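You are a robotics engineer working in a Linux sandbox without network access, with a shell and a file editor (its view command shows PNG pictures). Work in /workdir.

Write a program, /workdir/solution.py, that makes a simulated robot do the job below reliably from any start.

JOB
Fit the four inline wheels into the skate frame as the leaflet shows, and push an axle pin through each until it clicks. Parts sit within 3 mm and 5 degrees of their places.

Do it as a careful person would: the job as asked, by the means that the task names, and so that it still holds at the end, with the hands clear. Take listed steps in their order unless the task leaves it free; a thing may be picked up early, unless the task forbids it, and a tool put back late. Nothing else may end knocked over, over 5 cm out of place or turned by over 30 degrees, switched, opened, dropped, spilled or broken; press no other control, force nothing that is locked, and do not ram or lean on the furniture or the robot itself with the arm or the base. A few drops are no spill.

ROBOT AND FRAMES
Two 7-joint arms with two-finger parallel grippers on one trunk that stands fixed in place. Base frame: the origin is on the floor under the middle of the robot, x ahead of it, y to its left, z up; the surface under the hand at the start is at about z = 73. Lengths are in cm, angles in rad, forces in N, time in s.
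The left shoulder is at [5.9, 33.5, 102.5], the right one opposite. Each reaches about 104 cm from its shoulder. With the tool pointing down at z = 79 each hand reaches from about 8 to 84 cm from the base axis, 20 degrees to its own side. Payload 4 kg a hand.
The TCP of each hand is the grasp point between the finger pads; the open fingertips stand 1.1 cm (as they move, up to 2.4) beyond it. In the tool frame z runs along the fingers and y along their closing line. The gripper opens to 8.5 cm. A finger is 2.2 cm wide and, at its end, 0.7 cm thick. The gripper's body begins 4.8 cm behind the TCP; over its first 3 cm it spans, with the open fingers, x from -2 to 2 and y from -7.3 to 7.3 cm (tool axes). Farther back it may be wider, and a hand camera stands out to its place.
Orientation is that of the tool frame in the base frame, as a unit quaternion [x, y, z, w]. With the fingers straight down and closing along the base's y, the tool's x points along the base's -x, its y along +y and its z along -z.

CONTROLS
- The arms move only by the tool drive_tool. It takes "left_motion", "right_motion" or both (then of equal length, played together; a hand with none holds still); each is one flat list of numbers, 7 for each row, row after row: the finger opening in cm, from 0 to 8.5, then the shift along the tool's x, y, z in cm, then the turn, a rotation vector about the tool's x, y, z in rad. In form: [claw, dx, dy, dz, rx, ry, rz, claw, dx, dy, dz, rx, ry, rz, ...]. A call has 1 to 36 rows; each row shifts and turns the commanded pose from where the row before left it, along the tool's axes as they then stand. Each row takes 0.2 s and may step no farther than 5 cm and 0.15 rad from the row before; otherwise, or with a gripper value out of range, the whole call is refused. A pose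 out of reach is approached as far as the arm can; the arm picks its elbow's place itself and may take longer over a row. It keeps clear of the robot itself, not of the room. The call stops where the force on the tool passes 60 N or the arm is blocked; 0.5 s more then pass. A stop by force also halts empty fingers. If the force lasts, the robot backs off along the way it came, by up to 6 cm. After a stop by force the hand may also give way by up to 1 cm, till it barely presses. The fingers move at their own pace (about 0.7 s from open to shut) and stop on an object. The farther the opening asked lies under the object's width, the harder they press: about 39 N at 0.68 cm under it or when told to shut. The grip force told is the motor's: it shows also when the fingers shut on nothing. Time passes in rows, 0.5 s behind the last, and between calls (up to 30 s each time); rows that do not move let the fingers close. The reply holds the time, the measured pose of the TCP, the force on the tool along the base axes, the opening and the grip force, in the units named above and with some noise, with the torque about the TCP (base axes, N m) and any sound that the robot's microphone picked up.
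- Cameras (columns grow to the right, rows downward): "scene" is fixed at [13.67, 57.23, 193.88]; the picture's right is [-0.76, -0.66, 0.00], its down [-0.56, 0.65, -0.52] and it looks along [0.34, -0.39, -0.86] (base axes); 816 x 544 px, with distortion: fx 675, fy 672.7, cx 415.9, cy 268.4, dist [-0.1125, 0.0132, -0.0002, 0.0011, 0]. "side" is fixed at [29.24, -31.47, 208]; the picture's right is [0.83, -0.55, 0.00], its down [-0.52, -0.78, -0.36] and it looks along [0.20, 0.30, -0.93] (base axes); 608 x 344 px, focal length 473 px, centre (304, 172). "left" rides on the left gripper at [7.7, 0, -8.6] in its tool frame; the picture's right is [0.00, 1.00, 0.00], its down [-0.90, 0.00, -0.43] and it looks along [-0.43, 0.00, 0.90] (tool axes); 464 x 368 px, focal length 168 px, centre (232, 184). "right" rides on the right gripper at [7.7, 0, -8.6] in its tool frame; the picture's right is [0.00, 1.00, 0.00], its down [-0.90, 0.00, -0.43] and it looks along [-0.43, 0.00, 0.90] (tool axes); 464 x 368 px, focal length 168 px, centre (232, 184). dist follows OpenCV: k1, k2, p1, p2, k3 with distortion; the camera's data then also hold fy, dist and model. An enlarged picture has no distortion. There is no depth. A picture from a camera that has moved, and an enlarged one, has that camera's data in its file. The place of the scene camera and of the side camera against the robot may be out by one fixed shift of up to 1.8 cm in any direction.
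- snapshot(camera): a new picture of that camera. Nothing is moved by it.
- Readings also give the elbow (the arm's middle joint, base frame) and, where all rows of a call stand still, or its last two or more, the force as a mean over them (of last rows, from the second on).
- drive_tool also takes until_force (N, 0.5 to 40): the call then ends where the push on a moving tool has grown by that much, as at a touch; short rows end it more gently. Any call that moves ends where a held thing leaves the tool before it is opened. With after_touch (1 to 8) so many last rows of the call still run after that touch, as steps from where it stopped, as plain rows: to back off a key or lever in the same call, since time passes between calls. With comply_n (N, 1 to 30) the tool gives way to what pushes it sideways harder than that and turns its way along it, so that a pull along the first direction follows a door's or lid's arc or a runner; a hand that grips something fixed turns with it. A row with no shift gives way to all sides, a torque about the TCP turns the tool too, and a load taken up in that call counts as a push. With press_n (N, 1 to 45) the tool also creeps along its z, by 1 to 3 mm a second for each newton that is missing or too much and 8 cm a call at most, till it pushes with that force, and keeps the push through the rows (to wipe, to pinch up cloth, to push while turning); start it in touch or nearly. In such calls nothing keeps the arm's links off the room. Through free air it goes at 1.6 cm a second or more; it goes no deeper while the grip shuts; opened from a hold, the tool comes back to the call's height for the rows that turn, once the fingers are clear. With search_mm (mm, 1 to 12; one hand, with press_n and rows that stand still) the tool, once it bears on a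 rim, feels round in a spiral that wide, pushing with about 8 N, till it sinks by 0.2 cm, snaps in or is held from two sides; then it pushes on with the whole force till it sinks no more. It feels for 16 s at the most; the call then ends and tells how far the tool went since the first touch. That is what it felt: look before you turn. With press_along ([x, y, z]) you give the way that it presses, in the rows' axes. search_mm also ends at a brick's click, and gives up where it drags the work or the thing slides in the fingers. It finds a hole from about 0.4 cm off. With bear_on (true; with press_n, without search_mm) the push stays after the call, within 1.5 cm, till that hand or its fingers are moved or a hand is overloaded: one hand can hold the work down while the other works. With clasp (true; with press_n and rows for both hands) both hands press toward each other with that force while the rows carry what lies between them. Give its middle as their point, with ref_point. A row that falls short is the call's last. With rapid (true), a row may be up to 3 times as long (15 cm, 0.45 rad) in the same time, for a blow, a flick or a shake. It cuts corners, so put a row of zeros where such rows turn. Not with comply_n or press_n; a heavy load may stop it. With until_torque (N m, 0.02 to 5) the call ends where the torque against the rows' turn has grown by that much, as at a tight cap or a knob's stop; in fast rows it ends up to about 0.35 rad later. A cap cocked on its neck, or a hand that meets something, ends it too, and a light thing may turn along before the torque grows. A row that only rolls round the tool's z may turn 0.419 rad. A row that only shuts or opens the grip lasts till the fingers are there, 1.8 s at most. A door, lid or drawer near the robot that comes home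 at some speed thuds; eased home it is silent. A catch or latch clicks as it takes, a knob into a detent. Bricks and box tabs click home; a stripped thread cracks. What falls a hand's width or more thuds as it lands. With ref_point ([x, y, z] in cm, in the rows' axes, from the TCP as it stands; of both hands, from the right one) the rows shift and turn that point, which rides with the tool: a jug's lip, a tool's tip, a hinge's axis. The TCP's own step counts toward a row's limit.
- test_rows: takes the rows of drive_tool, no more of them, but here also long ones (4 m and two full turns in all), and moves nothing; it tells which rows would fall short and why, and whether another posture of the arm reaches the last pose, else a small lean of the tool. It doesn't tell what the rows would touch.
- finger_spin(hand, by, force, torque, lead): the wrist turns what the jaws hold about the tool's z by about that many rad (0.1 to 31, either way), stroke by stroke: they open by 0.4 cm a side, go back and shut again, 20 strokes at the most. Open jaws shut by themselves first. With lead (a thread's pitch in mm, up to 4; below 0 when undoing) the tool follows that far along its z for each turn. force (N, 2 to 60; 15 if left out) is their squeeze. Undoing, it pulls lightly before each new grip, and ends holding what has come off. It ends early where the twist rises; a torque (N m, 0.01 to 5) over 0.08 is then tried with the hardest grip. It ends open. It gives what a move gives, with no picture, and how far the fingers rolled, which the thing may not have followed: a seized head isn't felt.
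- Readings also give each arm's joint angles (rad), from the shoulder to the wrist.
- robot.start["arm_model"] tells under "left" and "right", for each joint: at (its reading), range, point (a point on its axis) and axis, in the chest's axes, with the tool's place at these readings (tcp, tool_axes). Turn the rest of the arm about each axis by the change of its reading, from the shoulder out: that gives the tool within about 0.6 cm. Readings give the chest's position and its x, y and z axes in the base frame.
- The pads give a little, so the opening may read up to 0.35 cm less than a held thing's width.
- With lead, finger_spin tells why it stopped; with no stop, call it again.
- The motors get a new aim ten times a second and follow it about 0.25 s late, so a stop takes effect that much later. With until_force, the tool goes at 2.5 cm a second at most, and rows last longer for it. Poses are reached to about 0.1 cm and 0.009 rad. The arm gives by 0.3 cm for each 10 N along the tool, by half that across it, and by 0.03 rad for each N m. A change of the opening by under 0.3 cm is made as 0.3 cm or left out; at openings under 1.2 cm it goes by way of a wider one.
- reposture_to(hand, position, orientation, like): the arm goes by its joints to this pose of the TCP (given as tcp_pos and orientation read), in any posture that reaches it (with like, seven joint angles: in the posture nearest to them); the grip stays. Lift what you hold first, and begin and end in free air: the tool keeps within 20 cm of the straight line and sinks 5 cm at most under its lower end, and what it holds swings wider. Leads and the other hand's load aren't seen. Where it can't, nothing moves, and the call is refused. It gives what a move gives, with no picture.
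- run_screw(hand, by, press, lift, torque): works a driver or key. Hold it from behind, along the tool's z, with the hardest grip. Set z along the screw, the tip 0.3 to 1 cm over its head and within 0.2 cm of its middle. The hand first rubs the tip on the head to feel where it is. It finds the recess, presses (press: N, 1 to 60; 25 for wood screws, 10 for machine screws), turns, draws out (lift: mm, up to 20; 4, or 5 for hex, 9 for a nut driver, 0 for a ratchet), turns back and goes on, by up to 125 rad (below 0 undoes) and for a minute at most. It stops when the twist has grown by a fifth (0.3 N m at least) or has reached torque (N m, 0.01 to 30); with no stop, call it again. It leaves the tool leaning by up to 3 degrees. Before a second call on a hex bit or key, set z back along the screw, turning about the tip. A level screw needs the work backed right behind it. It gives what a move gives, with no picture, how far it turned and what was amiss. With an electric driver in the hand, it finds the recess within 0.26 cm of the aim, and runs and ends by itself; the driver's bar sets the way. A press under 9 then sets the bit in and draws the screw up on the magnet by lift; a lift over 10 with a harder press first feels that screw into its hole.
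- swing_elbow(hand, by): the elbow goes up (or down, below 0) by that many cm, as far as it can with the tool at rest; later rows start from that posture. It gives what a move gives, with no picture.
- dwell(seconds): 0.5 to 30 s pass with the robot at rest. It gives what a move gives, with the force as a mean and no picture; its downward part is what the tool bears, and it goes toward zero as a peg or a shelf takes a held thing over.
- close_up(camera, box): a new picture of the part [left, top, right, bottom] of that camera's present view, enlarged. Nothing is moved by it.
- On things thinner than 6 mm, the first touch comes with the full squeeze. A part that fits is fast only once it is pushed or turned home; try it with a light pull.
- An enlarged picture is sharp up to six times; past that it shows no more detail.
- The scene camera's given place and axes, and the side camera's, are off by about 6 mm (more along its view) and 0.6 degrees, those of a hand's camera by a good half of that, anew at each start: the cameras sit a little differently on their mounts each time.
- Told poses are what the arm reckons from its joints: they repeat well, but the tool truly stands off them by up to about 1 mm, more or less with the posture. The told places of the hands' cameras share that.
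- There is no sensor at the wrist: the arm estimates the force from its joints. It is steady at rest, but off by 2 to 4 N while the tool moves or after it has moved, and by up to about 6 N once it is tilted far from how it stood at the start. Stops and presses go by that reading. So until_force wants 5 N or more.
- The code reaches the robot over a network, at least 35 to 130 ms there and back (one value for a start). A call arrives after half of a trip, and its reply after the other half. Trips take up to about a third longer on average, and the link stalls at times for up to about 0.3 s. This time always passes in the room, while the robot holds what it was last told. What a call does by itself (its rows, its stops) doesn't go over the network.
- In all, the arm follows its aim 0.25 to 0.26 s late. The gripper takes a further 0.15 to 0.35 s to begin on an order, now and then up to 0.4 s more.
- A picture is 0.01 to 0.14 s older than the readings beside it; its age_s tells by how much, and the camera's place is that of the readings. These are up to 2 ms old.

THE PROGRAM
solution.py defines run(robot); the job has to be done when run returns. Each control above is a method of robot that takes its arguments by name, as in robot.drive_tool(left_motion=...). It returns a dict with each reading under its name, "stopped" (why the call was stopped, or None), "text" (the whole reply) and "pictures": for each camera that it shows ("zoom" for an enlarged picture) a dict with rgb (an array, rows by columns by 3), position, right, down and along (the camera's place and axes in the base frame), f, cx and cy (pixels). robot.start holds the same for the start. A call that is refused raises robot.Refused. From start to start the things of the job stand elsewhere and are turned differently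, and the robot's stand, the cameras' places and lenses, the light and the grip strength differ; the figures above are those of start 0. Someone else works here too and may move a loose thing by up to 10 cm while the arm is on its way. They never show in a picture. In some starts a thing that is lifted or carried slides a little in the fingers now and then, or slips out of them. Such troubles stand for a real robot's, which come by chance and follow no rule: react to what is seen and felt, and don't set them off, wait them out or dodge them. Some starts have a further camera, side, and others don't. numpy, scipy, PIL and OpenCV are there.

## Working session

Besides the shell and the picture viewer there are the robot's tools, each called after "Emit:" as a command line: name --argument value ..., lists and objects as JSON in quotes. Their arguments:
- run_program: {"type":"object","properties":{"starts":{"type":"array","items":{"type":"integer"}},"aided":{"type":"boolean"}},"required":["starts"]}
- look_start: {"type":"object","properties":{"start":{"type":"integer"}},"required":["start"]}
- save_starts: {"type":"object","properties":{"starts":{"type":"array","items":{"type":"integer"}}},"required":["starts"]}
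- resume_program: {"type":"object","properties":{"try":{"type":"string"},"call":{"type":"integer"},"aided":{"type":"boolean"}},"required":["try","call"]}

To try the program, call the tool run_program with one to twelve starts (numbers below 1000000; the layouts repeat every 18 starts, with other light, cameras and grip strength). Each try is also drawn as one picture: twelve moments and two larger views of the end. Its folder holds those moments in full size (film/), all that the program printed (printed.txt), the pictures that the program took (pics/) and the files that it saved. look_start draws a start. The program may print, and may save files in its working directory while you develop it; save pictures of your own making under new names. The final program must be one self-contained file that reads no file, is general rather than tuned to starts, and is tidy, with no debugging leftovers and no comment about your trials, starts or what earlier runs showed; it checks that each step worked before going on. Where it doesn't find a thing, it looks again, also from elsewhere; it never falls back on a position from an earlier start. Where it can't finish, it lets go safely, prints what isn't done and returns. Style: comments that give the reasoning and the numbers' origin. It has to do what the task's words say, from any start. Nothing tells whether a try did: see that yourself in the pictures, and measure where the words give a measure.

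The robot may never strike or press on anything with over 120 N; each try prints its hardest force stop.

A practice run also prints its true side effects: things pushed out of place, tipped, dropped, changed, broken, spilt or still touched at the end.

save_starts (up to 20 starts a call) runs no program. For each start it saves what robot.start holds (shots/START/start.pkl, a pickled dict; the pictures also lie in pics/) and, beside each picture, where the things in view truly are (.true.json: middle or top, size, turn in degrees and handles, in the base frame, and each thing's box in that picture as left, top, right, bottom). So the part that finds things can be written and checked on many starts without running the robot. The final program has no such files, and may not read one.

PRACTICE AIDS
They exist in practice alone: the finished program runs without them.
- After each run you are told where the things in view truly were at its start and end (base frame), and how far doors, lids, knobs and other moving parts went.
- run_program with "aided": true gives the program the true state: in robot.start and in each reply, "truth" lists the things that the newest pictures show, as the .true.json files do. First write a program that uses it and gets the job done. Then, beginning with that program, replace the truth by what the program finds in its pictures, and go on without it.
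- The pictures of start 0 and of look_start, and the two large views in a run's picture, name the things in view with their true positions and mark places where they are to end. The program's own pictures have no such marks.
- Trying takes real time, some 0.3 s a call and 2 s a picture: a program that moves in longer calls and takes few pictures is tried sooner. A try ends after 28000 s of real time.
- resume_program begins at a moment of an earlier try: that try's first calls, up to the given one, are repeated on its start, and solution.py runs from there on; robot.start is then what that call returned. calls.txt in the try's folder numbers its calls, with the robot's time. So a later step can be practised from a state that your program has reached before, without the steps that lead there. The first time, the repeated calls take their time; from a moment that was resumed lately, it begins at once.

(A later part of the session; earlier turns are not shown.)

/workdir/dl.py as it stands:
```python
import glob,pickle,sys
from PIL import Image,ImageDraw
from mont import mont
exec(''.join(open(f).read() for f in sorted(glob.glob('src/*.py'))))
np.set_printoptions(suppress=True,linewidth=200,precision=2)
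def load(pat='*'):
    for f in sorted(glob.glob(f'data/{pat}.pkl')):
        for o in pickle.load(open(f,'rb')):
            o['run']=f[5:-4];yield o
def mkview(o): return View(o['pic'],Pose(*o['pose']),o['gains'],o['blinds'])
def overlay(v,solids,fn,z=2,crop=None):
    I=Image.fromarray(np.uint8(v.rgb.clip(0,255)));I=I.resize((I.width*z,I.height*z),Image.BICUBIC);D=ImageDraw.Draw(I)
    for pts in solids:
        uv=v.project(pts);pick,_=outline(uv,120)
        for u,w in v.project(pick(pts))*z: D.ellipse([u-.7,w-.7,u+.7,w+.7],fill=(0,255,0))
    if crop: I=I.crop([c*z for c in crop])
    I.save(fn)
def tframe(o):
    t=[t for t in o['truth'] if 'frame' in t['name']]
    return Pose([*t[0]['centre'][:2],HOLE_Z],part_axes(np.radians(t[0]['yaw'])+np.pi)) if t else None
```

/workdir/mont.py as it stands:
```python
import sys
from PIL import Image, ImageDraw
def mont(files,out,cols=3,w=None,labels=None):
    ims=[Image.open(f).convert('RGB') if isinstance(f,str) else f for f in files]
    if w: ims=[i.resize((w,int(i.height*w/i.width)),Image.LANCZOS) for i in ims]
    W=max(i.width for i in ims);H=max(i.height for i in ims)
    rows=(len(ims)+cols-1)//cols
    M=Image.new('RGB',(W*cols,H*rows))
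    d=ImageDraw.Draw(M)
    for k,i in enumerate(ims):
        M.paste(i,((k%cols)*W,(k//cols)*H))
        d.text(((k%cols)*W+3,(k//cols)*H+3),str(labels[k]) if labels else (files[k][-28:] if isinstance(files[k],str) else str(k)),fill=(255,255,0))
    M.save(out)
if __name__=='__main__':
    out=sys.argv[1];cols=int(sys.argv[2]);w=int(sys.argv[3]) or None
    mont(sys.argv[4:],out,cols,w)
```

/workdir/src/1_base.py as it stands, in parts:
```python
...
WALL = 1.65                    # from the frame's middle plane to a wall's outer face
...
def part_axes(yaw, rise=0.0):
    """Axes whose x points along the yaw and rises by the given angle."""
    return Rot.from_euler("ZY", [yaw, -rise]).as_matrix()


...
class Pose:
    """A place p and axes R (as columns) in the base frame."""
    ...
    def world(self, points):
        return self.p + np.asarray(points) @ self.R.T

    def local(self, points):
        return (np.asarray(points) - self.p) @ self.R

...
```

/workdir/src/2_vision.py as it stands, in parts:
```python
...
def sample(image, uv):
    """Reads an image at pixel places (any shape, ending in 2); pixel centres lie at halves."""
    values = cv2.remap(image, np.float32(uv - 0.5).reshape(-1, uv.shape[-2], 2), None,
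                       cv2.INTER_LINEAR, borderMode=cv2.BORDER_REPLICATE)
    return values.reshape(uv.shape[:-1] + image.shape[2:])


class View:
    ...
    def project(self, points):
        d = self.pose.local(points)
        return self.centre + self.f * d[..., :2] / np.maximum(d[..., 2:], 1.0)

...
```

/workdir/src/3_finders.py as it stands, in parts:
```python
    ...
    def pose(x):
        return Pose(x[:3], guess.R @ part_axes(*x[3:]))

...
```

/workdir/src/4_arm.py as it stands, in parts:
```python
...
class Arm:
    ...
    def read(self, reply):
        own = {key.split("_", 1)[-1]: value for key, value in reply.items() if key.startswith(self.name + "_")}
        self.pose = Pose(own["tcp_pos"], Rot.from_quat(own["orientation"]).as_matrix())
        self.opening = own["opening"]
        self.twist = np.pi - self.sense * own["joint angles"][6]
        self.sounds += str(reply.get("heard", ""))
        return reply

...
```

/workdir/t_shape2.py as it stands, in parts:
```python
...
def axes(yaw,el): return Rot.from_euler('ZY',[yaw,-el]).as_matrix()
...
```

Emit:
run_program --starts '[0,3,4,6,7,9]' --aided true

```text
start 0: the program ran to its end; ended at 220 s after 164 calls; force stops 0; side effects: none; picture: runs/021_start0/film.png
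truly, at the start (base frame, cm): skate frame middle [71.1, 9.9, 77.4], turned 165.0 degrees; orange inline wheel middle [70.0, 39.1, 77.4], turned -91.0 degrees; teal inline wheel middle [60.5, 39.3, 77.4], turned -91.0 degrees; teal inline wheel middle [69.9, 28.7, 77.4], turned -91.0 degrees; orange inline wheel middle [60.3, 28.9, 77.4], turned -91.0 degrees; axle pin middle [63.6, -21.6, 75.3], turned -112.0 degrees; axle pin middle [61.8, -26.1, 75.3], turned -112.0 degrees; axle pin middle [60.0, -30.5, 75.3], turned -112.0 degrees; axle pin middle [58.1, -34.9, 75.3], turned -112.0 degrees; axle pin board middle [59.8, -27.9, 74.2], turned -112.0 degrees; skate wheel board middle [65.2, 34.0, 74.1], turned -91.0 degrees
truly, at the end (base frame, cm): skate frame middle [63.7, -0.6, 77.4], turned -169.0 degrees; orange inline wheel middle [52.6, -2.7, 80.6], turned -169.0 degrees; teal inline wheel middle [61.5, 39.2, 77.2], turned -90.0 degrees; teal inline wheel middle [60.0, -1.3, 80.6], turned -169.0 degrees; orange inline wheel middle [74.8, 1.5, 80.6], turned -169.0 degrees; axle pin middle [63.6, -21.6, 75.3], turned -112.0 degrees; axle pin middle [61.8, -26.1, 75.3], turned -112.0 degrees; axle pin middle [60.0, -30.5, 75.3], turned -112.0 degrees; axle pin middle [58.1, -34.9, 75.3], turned -112.0 degrees; axle pin board middle [59.8, -27.9, 74.2], turned -112.0 degrees; skate wheel board middle [65.2, 34.0, 74.1], turned -90.0 degrees
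Trouble: the left hand did not arrive: stopped in row 5 (left hand): the held thing left the tool; the commanded pose is now the measured one.
Trouble: the left hand did not arrive: stopped in row 5 (left hand): the held thing left the tool; the commanded pose is now the measured one.
Trouble: the teal wheel is not where it was seen.
Trouble: the teal wheel is not where it was seen.
Trouble: the teal wheel is not where it was seen.
Trouble: the teal wheel is not where it was seen.
Trouble: the teal wheel is not where it was seen.
Trouble: the teal wheel is not where it was seen.
Not done: 1 wheels are not in the frame and 4 pins have not clicked home.
calls 164 pictures 59

start 3: the program ran to its end; ended at 136 s after 108 calls; force stops 0; side effects: none; picture: runs/021_start3/film.png
truly, at the start (base frame, cm): skate frame middle [57.3, 4.4, 77.4], turned 136.0 degrees; orange inline wheel middle [65.1, 37.1, 77.4], turned -104.0 degrees; teal inline wheel middle [55.7, 39.4, 77.4], turned -104.0 degrees; teal inline wheel middle [62.6, 27.0, 77.4], turned -104.0 degrees; orange inline wheel middle [53.3, 29.3, 77.4], turned -104.0 degrees; axle pin middle [63.7, -19.4, 75.3], turned -86.0 degrees; axle pin middle [64.1, -24.2, 75.3], turned -86.0 degrees; axle pin middle [64.5, -29.0, 75.3], turned -86.0 degrees; axle pin middle [64.9, -33.7, 75.3], turned -86.0 degrees; skate wheel board middle [59.2, 33.2, 74.1], turned -104.0 degrees; axle pin board middle [63.2, -26.7, 74.2], turned -86.0 degrees
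truly, at the end (base frame, cm): skate frame middle [57.2, 2.9, 77.4], turned 127.0 degrees; orange inline wheel middle [50.4, 11.8, 80.6], turned 127.0 degrees; teal inline wheel middle [55.7, 39.4, 77.4], turned -104.0 degrees; teal inline wheel middle [62.6, 27.0, 77.4], turned -104.0 degrees; orange inline wheel middle [63.8, 17.6, 74.2], turned 110.0 degrees; axle pin middle [63.7, -19.4, 75.3], turned -86.0 degrees; axle pin middle [64.1, -24.2, 75.3], turned -86.0 degrees; axle pin middle [64.5, -29.0, 75.3], turned -86.0 degrees; axle pin middle [64.9, -33.7, 75.3], turned -86.0 degrees; skate wheel board middle [59.1, 33.2, 74.1], turned -104.0 degrees
Trouble: the left hand did not arrive: stopped in row 10 (left hand): the held thing left the tool; the commanded pose is now the measured one.
Trouble: the orange wheel is not where it was seen.
Trouble: the orange wheel is not where it was seen.
Trouble: the orange wheel is not where it was seen.
Trouble: the orange wheel is not where it was seen.
Not done: 3 wheels are not in the frame and 4 pins have not clicked home.
calls 108 pictures 42

start 4: the program ran to its end; ended at 384 s after 274 calls; force stops 0; side effects: none; picture: runs/021_start4/film.png
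truly, at the start (base frame, cm): skate frame middle [55.6, 6.7, 77.4], turned -170.0 degrees; orange inline wheel middle [63.0, 39.7, 77.4], turned -104.0 degrees; teal inline wheel middle [53.7, 42.0, 77.4], turned -104.0 degrees; teal inline wheel middle [60.4, 29.6, 77.4], turned -104.0 degrees; orange inline wheel middle [51.1, 32.0, 77.4], turned -104.0 degrees; axle pin middle [53.2, -9.6, 75.3], turned -91.0 degrees; axle pin middle [53.1, -14.4, 75.3], turned -91.0 degrees; axle pin middle [53.1, -19.2, 75.3], turned -91.0 degrees; axle pin middle [53.0, -24.0, 75.3], turned -91.0 degrees; axle pin board middle [52.0, -16.8, 74.2], turned -91.0 degrees; skate wheel board middle [57.1, 35.8, 74.1], turned -104.0 degrees
truly, at the end (base frame, cm): skate frame middle [55.6, 6.7, 77.4], turned -171.0 degrees; orange inline wheel middle [44.5, 4.9, 80.6], turned -171.0 degrees; teal inline wheel middle [59.3, 7.3, 80.6], turned -171.0 degrees; teal inline wheel middle [51.9, 6.0, 80.6], turned -171.0 degrees; orange inline wheel middle [66.7, 8.4, 80.6], turned -171.0 degrees; axle pin middle [44.4, 5.4, 80.6], turned -171.0 degrees; axle pin middle [51.8, 6.6, 80.6], turned -171.0 degrees; axle pin middle [59.2, 7.7, 80.6], turned -171.0 degrees; axle pin middle [66.6, 8.9, 80.7], turned -171.0 degrees; skate wheel board middle [56.9, 35.8, 74.1], turned -104.0 degrees
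Trouble: the pin stuck at the mouth of its hole.
Trouble: the pin stuck at the mouth of its hole.
All four wheels are in the frame and all four pins have clicked home.
calls 274 pictures 80

start 6: the program ran to its end; ended at 291 s after 186 calls; force stops 0; side effects: none; picture: runs/021_start6/film.png
truly, at the start (base frame, cm): skate frame middle [66.1, -5.8, 77.4], turned -14.0 degrees; orange inline wheel middle [66.5, 27.8, 77.4], turned -88.0 degrees; teal inline wheel middle [56.9, 27.5, 77.4], turned -88.0 degrees; teal inline wheel middle [66.9, 17.4, 77.4], turned -88.0 degrees; orange inline wheel middle [57.3, 17.1, 77.4], turned -88.0 degrees; axle pin middle [68.4, -24.4, 75.3], turned -73.0 degrees; axle pin middle [69.8, -28.9, 75.3], turned -73.0 degrees; axle pin middle [71.2, -33.5, 75.3], turned -73.0 degrees; axle pin middle [72.6, -38.1, 75.3], turned -73.0 degrees; skate wheel board middle [61.9, 22.5, 74.1], turned -88.0 degrees; axle pin board middle [69.4, -31.6, 74.2], turned -73.0 degrees
truly, at the end (base frame, cm): skate frame middle [63.0, -4.3, 77.4], turned -14.0 degrees; orange inline wheel middle [73.9, -7.0, 80.6], turned 166.0 degrees; teal inline wheel middle [56.9, 27.5, 77.4], turned -88.0 degrees; teal inline wheel middle [66.8, 17.4, 77.4], turned -88.0 degrees; orange inline wheel middle [69.4, 7.8, 74.2], turned -151.0 degrees; axle pin middle [68.4, -24.4, 75.3], turned -73.0 degrees; axle pin middle [69.8, -28.9, 75.3], turned -73.0 degrees; axle pin middle [71.2, -33.5, 75.3], turned -73.0 degrees; axle pin middle [72.6, -38.1, 75.3], turned -73.0 degrees
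Trouble: the left hand did not arrive: stopped in row 7 (left hand): the held thing left the tool; the commanded pose is now the measured one.
Trouble: the left hand did not arrive: stopped in row 6 (left hand): the held thing left the tool; the commanded pose is now the measured one.
Trouble: the left hand did not arrive: stopped in row 5 (left hand): the held thing left the tool; the commanded pose is now the measured one.
Trouble: no loose orange wheel is in sight.
Trouble: no loose orange wheel is in sight.
Trouble: no loose orange wheel is in sight.
Trouble: the left hand did not arrive: it fell short.
Trouble: no loose orange wheel is in sight.
Not done: 3 wheels are not in the frame and 4 pins have not clicked home.
calls 186 pictures 62

start 7: the program ran to its end; ended at 374 s after 259 calls; force stops 0; side effects: none; picture: runs/021_start7/film.png
truly, at the start (base frame, cm): skate frame middle [61.3, 8.7, 77.4], turned -21.0 degrees; orange inline wheel middle [60.2, 40.4, 77.4], turned -89.0 degrees; teal inline wheel middle [50.6, 40.3, 77.4], turned -89.0 degrees; teal inline wheel middle [60.4, 30.0, 77.4], turned -89.0 degrees; orange inline wheel middle [50.8, 29.9, 77.4], turned -89.0 degrees; axle pin middle [53.0, -17.4, 75.3], turned -58.0 degrees; axle pin middle [55.5, -21.5, 75.3], turned -58.0 degrees; axle pin middle [58.1, -25.6, 75.3], turned -58.0 degrees; axle pin middle [60.6, -29.6, 75.3], turned -58.0 degrees; axle pin board middle [55.8, -24.1, 74.2], turned -58.0 degrees; skate wheel board middle [55.5, 35.1, 74.1], turned -89.0 degrees
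truly, at the end (base frame, cm): skate frame middle [61.3, 8.7, 77.4], turned -21.0 degrees; orange inline wheel middle [50.8, 12.8, 80.6], turned -21.0 degrees; teal inline wheel middle [57.8, 10.1, 80.6], turned 159.0 degrees; teal inline wheel middle [64.8, 7.4, 80.6], turned -21.0 degrees; orange inline wheel middle [71.8, 4.7, 80.6], turned -21.0 degrees; axle pin middle [50.6, 12.3, 80.7], turned -21.0 degrees; axle pin middle [57.6, 9.6, 80.7], turned -21.0 degrees; axle pin middle [64.6, 6.9, 80.6], turned -21.0 degrees; axle pin middle [71.6, 4.2, 80.6], turned -21.0 degrees; skate wheel board middle [55.4, 35.1, 74.1], turned -89.0 degrees; axle pin board middle [55.8, -24.2, 74.2], turned -58.0 degrees
All four wheels are in the frame and all four pins have clicked home.
calls 259 pictures 78

start 9: the program ran to its end; ended at 165 s after 133 calls; force stops 0; side effects: none; picture: runs/021_start9/film.png
truly, at the start (base frame, cm): skate frame middle [61.5, 9.7, 77.4], turned 87.0 degrees; orange inline wheel middle [60.5, 42.3, 77.4], turned -97.0 degrees; teal inline wheel middle [51.0, 43.4, 77.4], turned -97.0 degrees; teal inline wheel middle [59.3, 32.0, 77.4], turned -97.0 degrees; orange inline wheel middle [49.8, 33.1, 77.4], turned -97.0 degrees; axle pin middle [59.4, -10.7, 75.3], turned -94.0 degrees; axle pin middle [59.1, -15.5, 75.3], turned -94.0 degrees; axle pin middle [58.7, -20.3, 75.3], turned -94.0 degrees; axle pin middle [58.4, -25.0, 75.3], turned -94.0 degrees; axle pin board middle [57.7, -17.8, 74.2], turned -94.0 degrees; skate wheel board middle [55.2, 37.7, 74.1], turned -97.0 degrees
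truly, at the end (base frame, cm): skate frame middle [56.9, 9.8, 77.4], turned 61.0 degrees; orange inline wheel middle [61.6, 42.2, 77.2], turned -98.0 degrees; teal inline wheel middle [51.0, 43.4, 77.4], turned -97.0 degrees; teal inline wheel middle [59.3, 32.0, 77.4], turned -97.0 degrees; orange inline wheel middle [62.4, 19.6, 80.6], turned -119.0 degrees; axle pin middle [59.4, -10.7, 75.3], turned -94.0 degrees; axle pin middle [59.1, -15.5, 75.3], turned -94.0 degrees; axle pin middle [58.7, -20.3, 75.3], turned -94.0 degrees; axle pin middle [58.4, -25.0, 75.3], turned -94.0 degrees; skate wheel board middle [55.1, 37.7, 74.1], turned -97.0 degrees
Trouble: the left hand did not arrive: stopped in row 5 (left hand): the held thing left the tool; the commanded pose is now the measured one.
Trouble: the orange wheel is not where it was seen.
Trouble: the orange wheel is not where it was seen.
Trouble: the orange wheel is not where it was seen.
Trouble: the orange wheel is not where it was seen.
Trouble: the orange wheel is not where it was seen.
Not done: 3 wheels are not in the frame and 4 pins have not clicked home.
calls 133 pictures 51
```

```bash
cd /workdir && for s in 0 3 6 9; do echo "--- $s"; python3 rp.py $s -m 2>&1 | grep -B5 "left the tool;" | grep -v "^Trouble" | cut -c1-170 | head -40; done
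```

```text
--- 0
  #87 t118.0 left [69.82, 28.8, 84.08] F[-0.9, 0.6, 0.6] o5.05 g0.0 rows10   
  #88 fit_wheel teal [69.81 28.78 77.43] [179.2   0.3] sup 0.82 | err [-0.09  0.08  0.03] 0.2 tilt 90
  #89 t119.4 left [69.83, 28.8, 84.1] F[-0.8, 0.6, 0.6] o5.05 g0.1 rows3   
  #90 t122.8 left [69.88, 28.8, 79.67] F[-0.1, -0.9, 0.6] o5.05 g0.2 rows14 8  
  #91 t124.6 left [69.88, 28.83, 79.63] F[0.2, -0.8, 0.3] o2.39 g38.7 rows2   
  #92 t126.1 left [69.91, 28.83, 87.48] F[2.0, 1.6, -0.1] o0.0 g28.8 rows8  stopped in row 5 (left hand): the held thing left the tool; the commanded pose is now the meas
--
  #97 t132.2 left [60.32, 39.31, 84.14] F[0.9, 0.5, 1.0] o5.05 g0.0 rows10   
  #98 fit_wheel teal [60.33 39.31 77.48] [179.3  -0.1] sup 0.84 | err [-0.07  0.01  0.08] 0.3 tilt 90
  #99 t133.6 left [60.33, 39.3, 84.16] F[0.9, 0.4, 0.9] o5.05 g0.1 rows3   
  #100 t137.0 left [60.29, 39.36, 79.73] F[0.5, 0.2, 1.0] o5.05 g0.0 rows14 8  
  #101 t139.2 left [60.29, 39.35, 79.77] F[0.0, 0.4, 1.4] o2.39 g38.9 rows2   
  #102 t140.6 left [60.32, 39.33, 87.6] F[-0.7, 0.7, 0.4] o0.0 g29.7 rows8  stopped in row 5 (left hand): the held thing left the tool; the commanded pose is now the meas
--- 3
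  #63 fit_wheel orange [53.34 29.22 77.44] [166.4  -0.3] sup 0.97 | err [ 0.04 -0.08  0.04] 0.4 tilt 90
  #64 t74.2 left [53.35, 29.28, 84.13] F[-1.4, 1.3, -1.2] o4.96 g0.0 rows3   
  #65 t77.5 left [53.33, 29.26, 79.76] F[-1.6, 0.8, -0.9] o4.96 g0.1 rows14 8  
  #66 t79.1 left [53.33, 29.26, 79.79] F[-1.6, 1.0, -0.5] o2.4 g29.3 rows2   
  #67 t81.3 left [53.44, 29.26, 91.36] F[-1.2, -0.3, -2.7] o2.4 g29.1 rows8   
  #69 t84.0 left [60.95, 4.05, 91.71] F[-2.6, 0.8, -1.6] o0.0 g20.9 rows15  stopped in row 10 (left hand): the held thing left the tool; the commanded pose is now the mea
--- 6
  #51 t65.9 left [66.53, 27.8, 84.14] F[0.4, 0.2, 0.0] o5.04 g0.0 rows3   
  #52 fit_wheel orange [66.49 27.79 77.42] [-177.9    0. ] sup 0.96 | err [-0.01 -0.01  0.02] 0.1 tilt 90
  #53 t67.1 left [66.53, 27.79, 84.14] F[0.4, 0.4, 0.0] o5.04 g0.1 rows3   
  #54 t70.5 left [66.51, 27.84, 79.65] F[0.9, -1.2, -0.1] o5.04 g0.0 rows14 8  
  #55 t72.0 left [66.52, 27.84, 79.67] F[0.8, -1.2, -0.1] o2.41 g38.1 rows2   
  #56 t73.8 left [66.48, 27.87, 91.25] F[1.1, -1.1, 0.5] o0.0 g30.3 rows8  stopped in row 7 (left hand): the held thing left the tool; the commanded pose is now the measu
--
  #61 fit_wheel orange [57.29 17.07 77.39] [2.3 0. ] sup 0.97 | err [-0.01 -0.03 -0.01] 0.3 tilt 90
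  #62 t79.8 left [57.25, 17.16, 84.07] F[0.1, -1.7, 0.3] o5.01 g0.1 rows3   
  #63 t83.2 left [57.22, 17.16, 79.67] F[1.2, -0.2, 1.3] o5.01 g0.1 rows14 8  
  #64 t84.7 left [57.23, 17.16, 79.71] F[1.1, -0.4, 1.8] o2.41 g37.4 rows2   
  #65 t86.9 left [57.26, 17.15, 91.41] F[1.5, -0.4, -1.2] o2.41 g37.6 rows8   
  #67 t88.8 left [61.86, 10.08, 91.52] F[0.9, -0.4, 0.4] o0.0 g27.5 rows20  stopped in row 6 (left hand): the held thing left the tool; the commanded pose is now the meas
--
  #72 t94.0 left [66.41, 27.68, 84.09] F[1.2, -1.2, 0.7] o4.97 g0.0 rows10   
  #73 fit_wheel orange [66.46 27.72 77.42] [-178.1    0.3] sup 0.97 | err [-0.04  0.02  0.02] -0.1 tilt 90
  #74 t95.2 left [66.41, 27.68, 84.09] F[1.3, -1.2, 0.7] o4.97 g0.1 rows3   
  #75 t98.6 left [66.45, 27.69, 79.74] F[1.2, 1.7, 1.0] o4.97 g0.1 rows14 8  
  #76 t100.1 left [66.45, 27.69, 79.77] F[1.6, 1.7, 1.1] o2.41 g37.7 rows2   
  #77 t101.4 left [66.44, 27.67, 87.69] F[0.1, 0.0, 0.9] o0.0 g30.3 rows8  stopped in row 5 (left hand): the held thing left the tool; the commanded pose is now the measu
--- 9
  #46 fit_wheel orange [60.55 42.33 77.4 ] [173.3   0.4] sup 0.99 | err [ 0.05  0.03 -0.  ] 0.3 tilt 90
  #47 t50.5 left [60.52, 42.43, 84.15] F[0.6, 2.3, 1.4] o5.04 g0.0 rows3   
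  #48 t51.6 left [60.57, 42.37, 84.13] F[1.5, 1.7, 0.4] o5.04 g0.1 rows3   
  #49 t55.0 left [60.59, 42.27, 79.66] F[1.8, 2.0, -0.6] o5.04 g0.1 rows14 8  
  #50 t56.6 left [60.6, 42.27, 79.69] F[2.0, 2.1, -0.2] o2.39 g30.9 rows2   
  #51 t58.0 left [60.61, 42.31, 88.6] F[-0.4, 3.3, 0.0] o0.0 g25.3 rows8  stopped in row 5 (left hand): the held thing left the tool; the commanded pose is now the measur
```

```bash
cd /workdir && ls runs/021_start6 runs/021_start6/film && ls runs/021_start6/pics | head -50 | tr '\n' ' ' && cat mont.py
```

```text
runs/021_start6:
calls.txt
film
film.png
log.pkl
pics
printed.txt
solution.py

runs/021_start6/film:
00_0s.png
01_25s.png
02_46s.png
03_64s.png
04_83s.png
05_100s.png
06_120s.png
07_147s.png
08_179s.png
09_214s.png
10_258s.png
11_291s.png
000_left.json 000_left.png 000_right.json 000_right.png 000_scene.json 000_scene.png 000_side.json 000_side.png 001_zoom.json 001_zoom.png 002_zoom.json 002_zoom.png 005_zoom.json 005_zoom.png 006_zoom.json 006_zoom.png 007_left.json 007_left.png 008_left.json 008_left.png 009_zoom.json 009_zoom.png 010_zoom.json 010_zoom.png 013_zoom.json 013_zoom.png 014_zoom.json 014_zoom.png 015_right.json 015_right.png 016_right.json 016_right.png 017_scene.json 017_scene.png 018_zoom.json 018_zoom.png 025_zoom.json 025_zoom.png 026_zoom.json 026_zoom.png 032_zoom.json 032_zoom.png 033_right.json 033_right.png 037_zoom.json 037_zoom.png 049_zoom.json 049_zoom.png 055_zoom.json 055_zoom.png import sys
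from PIL import Image, ImageDraw
def mont(files,out,cols=3,w=None,labels=None):
    ims=[Image.open(f).convert('RGB') if isinstance(f,str) else f for f in files]
    if w: ims=[i.resize((w,int(i.height*w/i.width)),Image.LANCZOS) for i in ims]
    W=max(i.width for i in ims);H=max(i.height for i in ims)
    rows=(len(ims)+cols-1)//cols
    M=Image.new('RGB',(W*cols,H*rows))
    d=ImageDraw.Draw(M)
    for k,i in enumerate(ims):
        M.paste(i,((k%cols)*W,(k//cols)*H))
        d.text(((k%cols)*W+3,(k//cols)*H+3),str(labels[k]) if labels else (files[k][-28:] if isinstance(files[k],str) else str(k)),fill=(255,255,0))
    M.save(out)
if __name__=='__main__':
    out=sys.argv[1];cols=int(sys.argv[2]);w=int(sys.argv[3]) or None
    mont(sys.argv[4:],out,cols,w)
```

View /workdir/runs/021_start6/film.png

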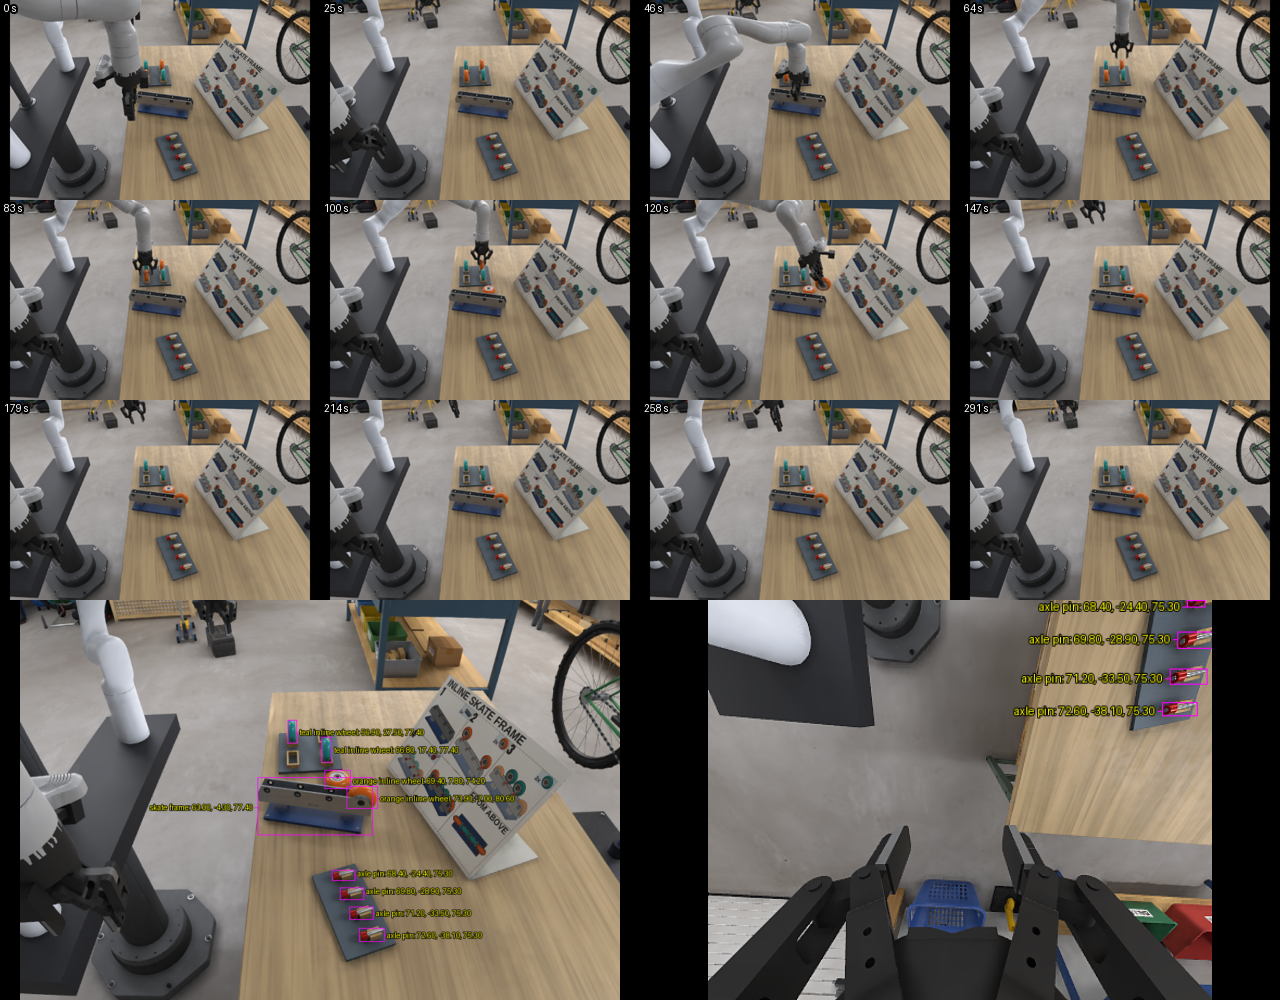

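```bash
cd /workdir
ls runs/021_start9/pics | grep png | sed -n '20,40p' | tr '\n' ' '; echo; ls runs/021_start3/pics | grep png | sed -n '20,46p' | tr '\n' ' '; echo;  ls runs/021_start6/pics | grep png | sed -n '20,46p' | tr '\n' ' '; python3 rp.py 9 | grep -A12 "left the tool" | cut -c1-150 | head -20
```

```text
026_zoom.png 030_zoom.png 031_left.png 034_zoom.png 046_zoom.png 049_zoom.png 053_zoom.png 062_zoom.png 065_zoom.png 074_zoom.png 076_zoom.png 077_zoom.png 083_zoom.png 084_zoom.png 085_left.png 089_left.png 092_left.png 096_zoom.png 097_left.png 100_left.png 104_left.png 
025_zoom.png 029_zoom.png 041_zoom.png 044_zoom.png 048_zoom.png 057_zoom.png 059_zoom.png 060_zoom.png 066_zoom.png 067_zoom.png 071_zoom.png 073_zoom.png 082_left.png 085_left.png 089_left.png 093_zoom.png 094_left.png 098_left.png 101_left.png 105_zoom.png 106_left.png 109_left.png 113_left.png 116_zoom.png 117_left.png 121_left.png 124_zoom.png 
026_zoom.png 032_zoom.png 033_right.png 037_zoom.png 049_zoom.png 055_zoom.png 060_zoom.png 069_zoom.png 071_zoom.png 080_left.png 083_zoom.png 086_zoom.png 093_left.png 096_zoom.png 099_zoom.png 108_zoom.png 110_zoom.png 111_zoom.png 118_zoom.png 119_zoom.png 120_left.png 124_left.png 127_left.png 132_left.png 137_left.png 140_left.png 141_left.png   #51 t58.0 left [60.61, 42.31, 88.6] F[-0.4, 3.3, 0.0] o0.0 g25.3 rows8  stopped in row 5 (left hand): the held thing left the tool; the commanded po
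Trouble: the left hand did not arrive: stopped in row 5 (left hand): the held thing left the tool; the commanded pose is now the measured one.
== mount_wheel (-11.25, 'orange') #51 t58.0
  #53 style [180.   0.] span 48.7 twist 1.78
  #54 fit_wheel orange [49.78 33.12 77.41] [173.3  -0.2] sup 0.99 | err [-0.02  0.02  0.01] 0.3 tilt 90
  #56 fit_wheel orange [49.78 33.09 77.44] [173.5   0.2] sup 0.96 | err [-0.02 -0.01  0.04] 0.5 tilt 90
  #58 t67.4 left [49.75, 33.08, 79.66] F[-0.1, 1.4, 0.9] o5.0 g0.0 rows14 8  
  #62 style [0. 0.] span 61.8 twist 1.61
  #63 fit_frame [56.96  9.81 80.55] -118.8 sup 1.00 moved [-0.06  0.03 -0.02] | err [-0.04  0.05] 0.2 label ok
  #65 fit_frame [56.93  9.83 80.57] -118.8 sup 1.00 moved [-0.   -0.04  0.01] | err [-0.04  0.01] 0.2 label ok
  #66 fit_wheel orange [-0.05  0.01  2.33] [89.9 -0.5] sup 0.86 | err [ 0.05  0.06 -0.07] 0.6 tilt 90
  #68 t79.5 left [62.37, 19.63, 84.27] F[0.9, 1.9, 1.5] o2.39 g30.7 rows12 8  
  #71 fit_frame [56.9   9.82 80.57] -118.8 sup 1.00 moved [ 0.03 -0.02  0.  ] | err [-0.02 -0.01] 0.2 label ok
  #72 fit_wheel orange [ 0.02 -0.04  0.1 ] [ 0.  -0.3] sup 1.00 | err [-0.08  0.03  0.07] 0.2 tilt 90
```

```bash
cd /workdir && python3 mont.py v/m.png 3 520 runs/021_start9/pics/046_zoom.png runs/021_start9/pics/089_left.png runs/021_start9/pics/096_zoom.png runs/021_start3/pics/089_left.png runs/021_start3/pics/093_zoom.png runs/021_start6/pics/124_left.png
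```

```text
(no output)
```

View /workdir/v/m.png

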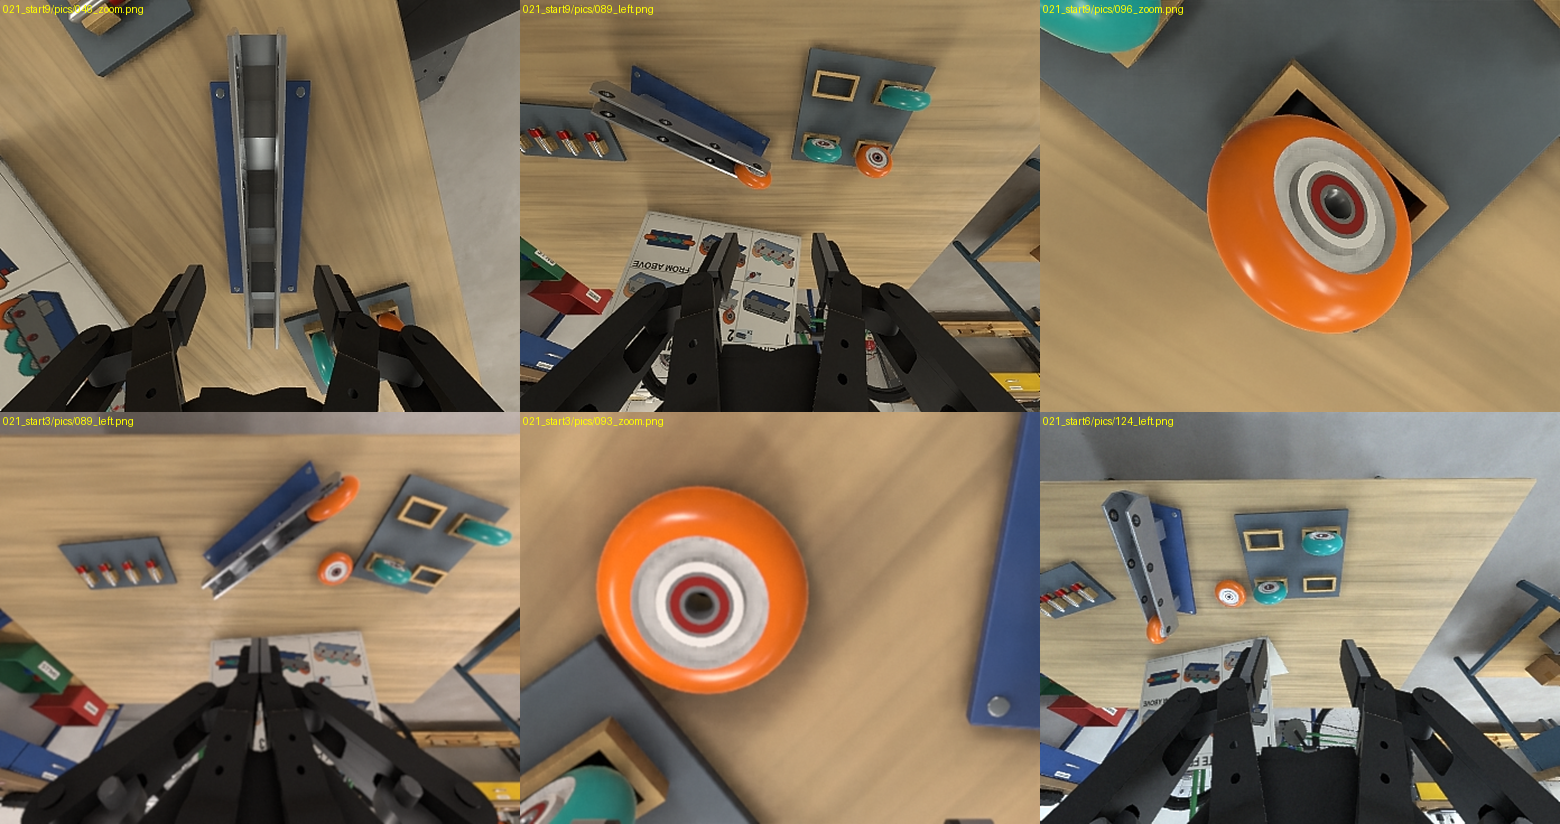

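```bash
cd /workdir
python3 - <<'E'
import json,glob
f=sorted(glob.glob('shots/0/pics/*scene*.true.json')+glob.glob('shots/0/*scene*.true.json'))
d=json.load(open(f[0]))
for t in (d if isinstance(d,list) else d['things']): print({k:v for k,v in t.items() if k not in('box',)})
E
cat collect.py; python3 rp.py 3 | grep -n "fit_wheel" | tail -4 | cut -c1-140;  python3 rp.py 9 | grep -n "fit_wheel" | tail -3 | cut -c1-140
```

```text
{'name': 'skate frame', 'centre': [71.1, 9.9, 77.4], 'size': [27.6, 9.0, 8.8], 'yaw': 165.0, 'tilt': 0, 'foot_top_z': [73.0, 81.7]}
{'name': 'orange inline wheel', 'centre': [70.0, 39.1, 77.4], 'size': [7.0, 7.0, 2.4], 'yaw': -91.0, 'tilt': 90, 'foot_top_z': [73.9, 80.9]}
{'name': 'teal inline wheel', 'centre': [60.5, 39.3, 77.4], 'size': [7.0, 7.0, 2.4], 'yaw': -91.0, 'tilt': 90, 'foot_top_z': [73.9, 80.9]}
{'name': 'teal inline wheel', 'centre': [69.9, 28.7, 77.4], 'size': [7.0, 7.0, 2.4], 'yaw': -91.0, 'tilt': 90, 'foot_top_z': [73.9, 80.9]}
{'name': 'orange inline wheel', 'centre': [60.3, 28.9, 77.4], 'size': [7.0, 7.0, 2.4], 'yaw': -91.0, 'tilt': 90, 'foot_top_z': [73.9, 80.9]}
{'name': 'axle pin', 'centre': [63.6, -21.6, 75.3], 'size': [1.6, 1.6, 4.7], 'yaw': -112.0, 'tilt': 90, 'foot_top_z': [74.5, 76.1]}
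{'name': 'axle pin', 'centre': [61.8, -26.1, 75.3], 'size': [1.6, 1.6, 4.7], 'yaw': -112.0, 'tilt': 90, 'foot_top_z': [74.5, 76.1]}
{'name': 'axle pin', 'centre': [60.0, -30.5, 75.3], 'size': [1.6, 1.6, 4.7], 'yaw': -112.0, 'tilt': 90, 'foot_top_z': [74.5, 76.1]}
{'name': 'axle pin', 'centre': [58.1, -34.9, 75.3], 'size': [1.6, 1.6, 4.7], 'yaw': -112.0, 'tilt': 90, 'foot_top_z': [74.5, 76.1]}
{'name': 'axle pin board', 'centre': [59.8, -27.9, 74.2], 'size': [20.0, 10.0, 2.4], 'yaw': -112.0, 'tilt': 0, 'foot_top_z': [73.0, 75.4]}
{'name': 'skate wheel board', 'centre': [65.2, 34.0, 74.1], 'size': [20.0, 18.0, 2.2], 'yaw': -91.0, 'tilt': 0, 'foot_top_z': [73.0, 75.2]}
"""replays runs and pickles every view given to a finder, with the truth: python3 collect.py runs/...  -> data/<run>.pkl"""
import sys,pickle,os,subprocess
d=sys.argv[1]
src=open(d+'/solution.py').read().split('# DEV')[0]
exec(src)
start,log=pickle.load(open(d+'/log.pkl','rb'))
class End(BaseException): pass
class Player:
    class Refused(Exception): pass
    def __init__(s): s.start=start;s.k=0;s.truth=[]
    def __getattr__(s,name):
        def call(**kw):
            if s.k>=len(log): raise End()
            n,k,r=log[s.k];s.k+=1
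            if n!=name: raise End()
            if isinstance(r,str): raise s.Refused(r)
            if n in('snapshot','close_up'): s.truth=r.get('truth') or [];s.pic=list(r['pictures'].values())[0];s.kind=n
            return r
        return call
P=Player();out=[];J=[]
_look=Arm.look
def look(self,points=None):
    v=_look(self,points);f=sys._getframe(1)
    j=J[0];fr=j.frame
    out.append(dict(k=P.k,who=f.f_code.co_name,who2=f.f_back.f_code.co_name,who3=f.f_back.f_back.f_code.co_name,kind=P.kind,pic=P.pic,pose=(v.pose.p,v.pose.R),gains=self.gains,blinds=v.blinds,truth=P.truth,hand=self.name,tool=(self.pose.p,self.pose.R),opening=self.opening,
        leaflet=j.leaflet and (j.leaflet.p,j.leaflet.R),frame=fr and (fr.p,fr.R),pins_in=list(j.pins_in),wheels_in=list(j.wheels_in)))
    return v
Arm.look=look
_init=Job.__init__
def init(self,r): _init(self,r);J.append(self)
Job.__init__=init
import io,contextlib
with contextlib.redirect_stdout(io.StringIO()):
    try: run(P)
    except End: pass
lf=next((o['leaflet'] for o in out if o['leaflet']),None)
for o in out: o['leaflet']=lf
os.makedirs('data',exist_ok=True)
pickle.dump(out,open('data/'+os.path.basename(d)+'.pkl','wb'));print(d,len(out))
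76:  #100 fit_wheel orange [63.93 16.62 77.4 ] [115.7  -0.4] sup 0.23 | err [ 0.13 -0.98  3.2 ] -84.3 tilt 0
77:  #103 fit_wheel orange [50.65 10.56 77.47] [36.1  2.5] sup 0.77 | err [ 0.25 -1.24 -3.13] -0.9 tilt 90
78:  #103 fit_wheel orange [61.75 18.43 77.37] [162.1   1.1] sup 0.56 | err [-2.05  0.83  3.17] -37.9 tilt 0
80:  #106 fit_wheel orange [62.15 18.82 77.38] [159.3  -0.4] sup 0.16 | err [-1.65  1.22  3.18] -40.7 tilt 0
95:  #128 fit_wheel orange [65.08 17.13 77.43] [158.8   0.1] sup 0.56 | err [ 2.68 -2.47 -3.17] 7.8 tilt 90
96:  #128 fit_wheel orange [61.92 42.25 77.43] [171.   1.] sup 0.59 | err [0.32 0.05 0.23] -1.0 tilt 59
98:  #131 fit_wheel orange [62.58 41.41 77.37] [-179.6    7. ] sup 0.30 | err [ 0.98 -0.79  0.17] 8.4 tilt 59
```

```bash
cd /workdir && for s in 0 3 4 6 9; do python3 collect.py runs/021_start$s; done && cat > ortho.py <<'E'
exec(open('dl.py').read())
def ortho(v,pose,xs,ys,z=0,k=30,axes=(0,1)):
    a,b=np.meshgrid(np.arange(*xs,1/k),np.arange(ys[1],ys[0],-1/k))
    P=np.full(a.shape+(3,),float(z));P[...,axes[0]]=a;P[...,axes[1]]=b
    I=Image.fromarray(np.uint8(sample(v.rgb,v.project(pose.world(P))).clip(0,255)));D=ImageDraw.Draw(I)
    for x in range(int(xs[0]),int(xs[1])+1):
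        for y in range(int(ys[0]),int(ys[1])+1):
            u,w=(x-xs[0])*k,(ys[1]-y)*k;D.ellipse([u-1,w-1,u+1,w+1],fill=(255,255,0) if x%5==0 and y%5==0 else (0,255,0))
    return I
if __name__=='__main__':
    O=list(load('021_start6'))
    o=[o for o in O if o['kind']=='snapshot' and o['hand']=='left'][3]
    t=[t for t in o['truth'] if 'wheel board' in t['name']][0]
    B=Pose([*t['centre'][:2],0],part_axes(np.radians(t['yaw'])))
    ims=[ortho(mkview(o),B,(-11,11),(-10,10),z,24) for z in (74.2,75.2)]
    o=[o for o in O if o['who']=='see_pins'][0]
    t=[t for t in o['truth'] if 'pin board' in t['name']][0]
    B=Pose([*t['centre'][:2],0],part_axes(np.radians(t['yaw'])))
    ims+=[ortho(mkview(o),B,(-11,11),(-6,6),z,24) for z in (74.2,)]
    O4=list(load('021_start4'))
    o=[o for o in O4 if o['who']=='take_pin'][2]
    t=[t for t in o['truth'] if 'pin board' in t['name']][0]
    B=Pose([*t['centre'][:2],0],part_axes(np.radians(t['yaw'])))
    ims+=[ortho(mkview(o),B,(-7,3),(-5,5),75.3,50)]
    o=[o for o in O if o['who']=='see_frame'][0]
    F=tframe(o);s=np.sign(F.local(o['pose'][0])[1])
    ims+=[ortho(mkview(o),F,(-15,15),(-8,3),s*WALL,17,(0,2))]
    o=[o for o in load('021_start3') if o['who']=='take_wheel'][4]
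    t=min([t for t in o['truth'] if 'orange' in t['name']],key=lambda t:t['centre'][2])
    ims+=[ortho(mkview(o),Pose([*t['centre'][:2],0],np.eye(3)),(-4,4),(-4,4),75.4,60)]
    mont(ims,'v/m.png',3)
E
python3 ortho.py
```

```text
runs/021_start0 48
runs/021_start3 31
runs/021_start4 69
runs/021_start6 51
runs/021_start9 40
```

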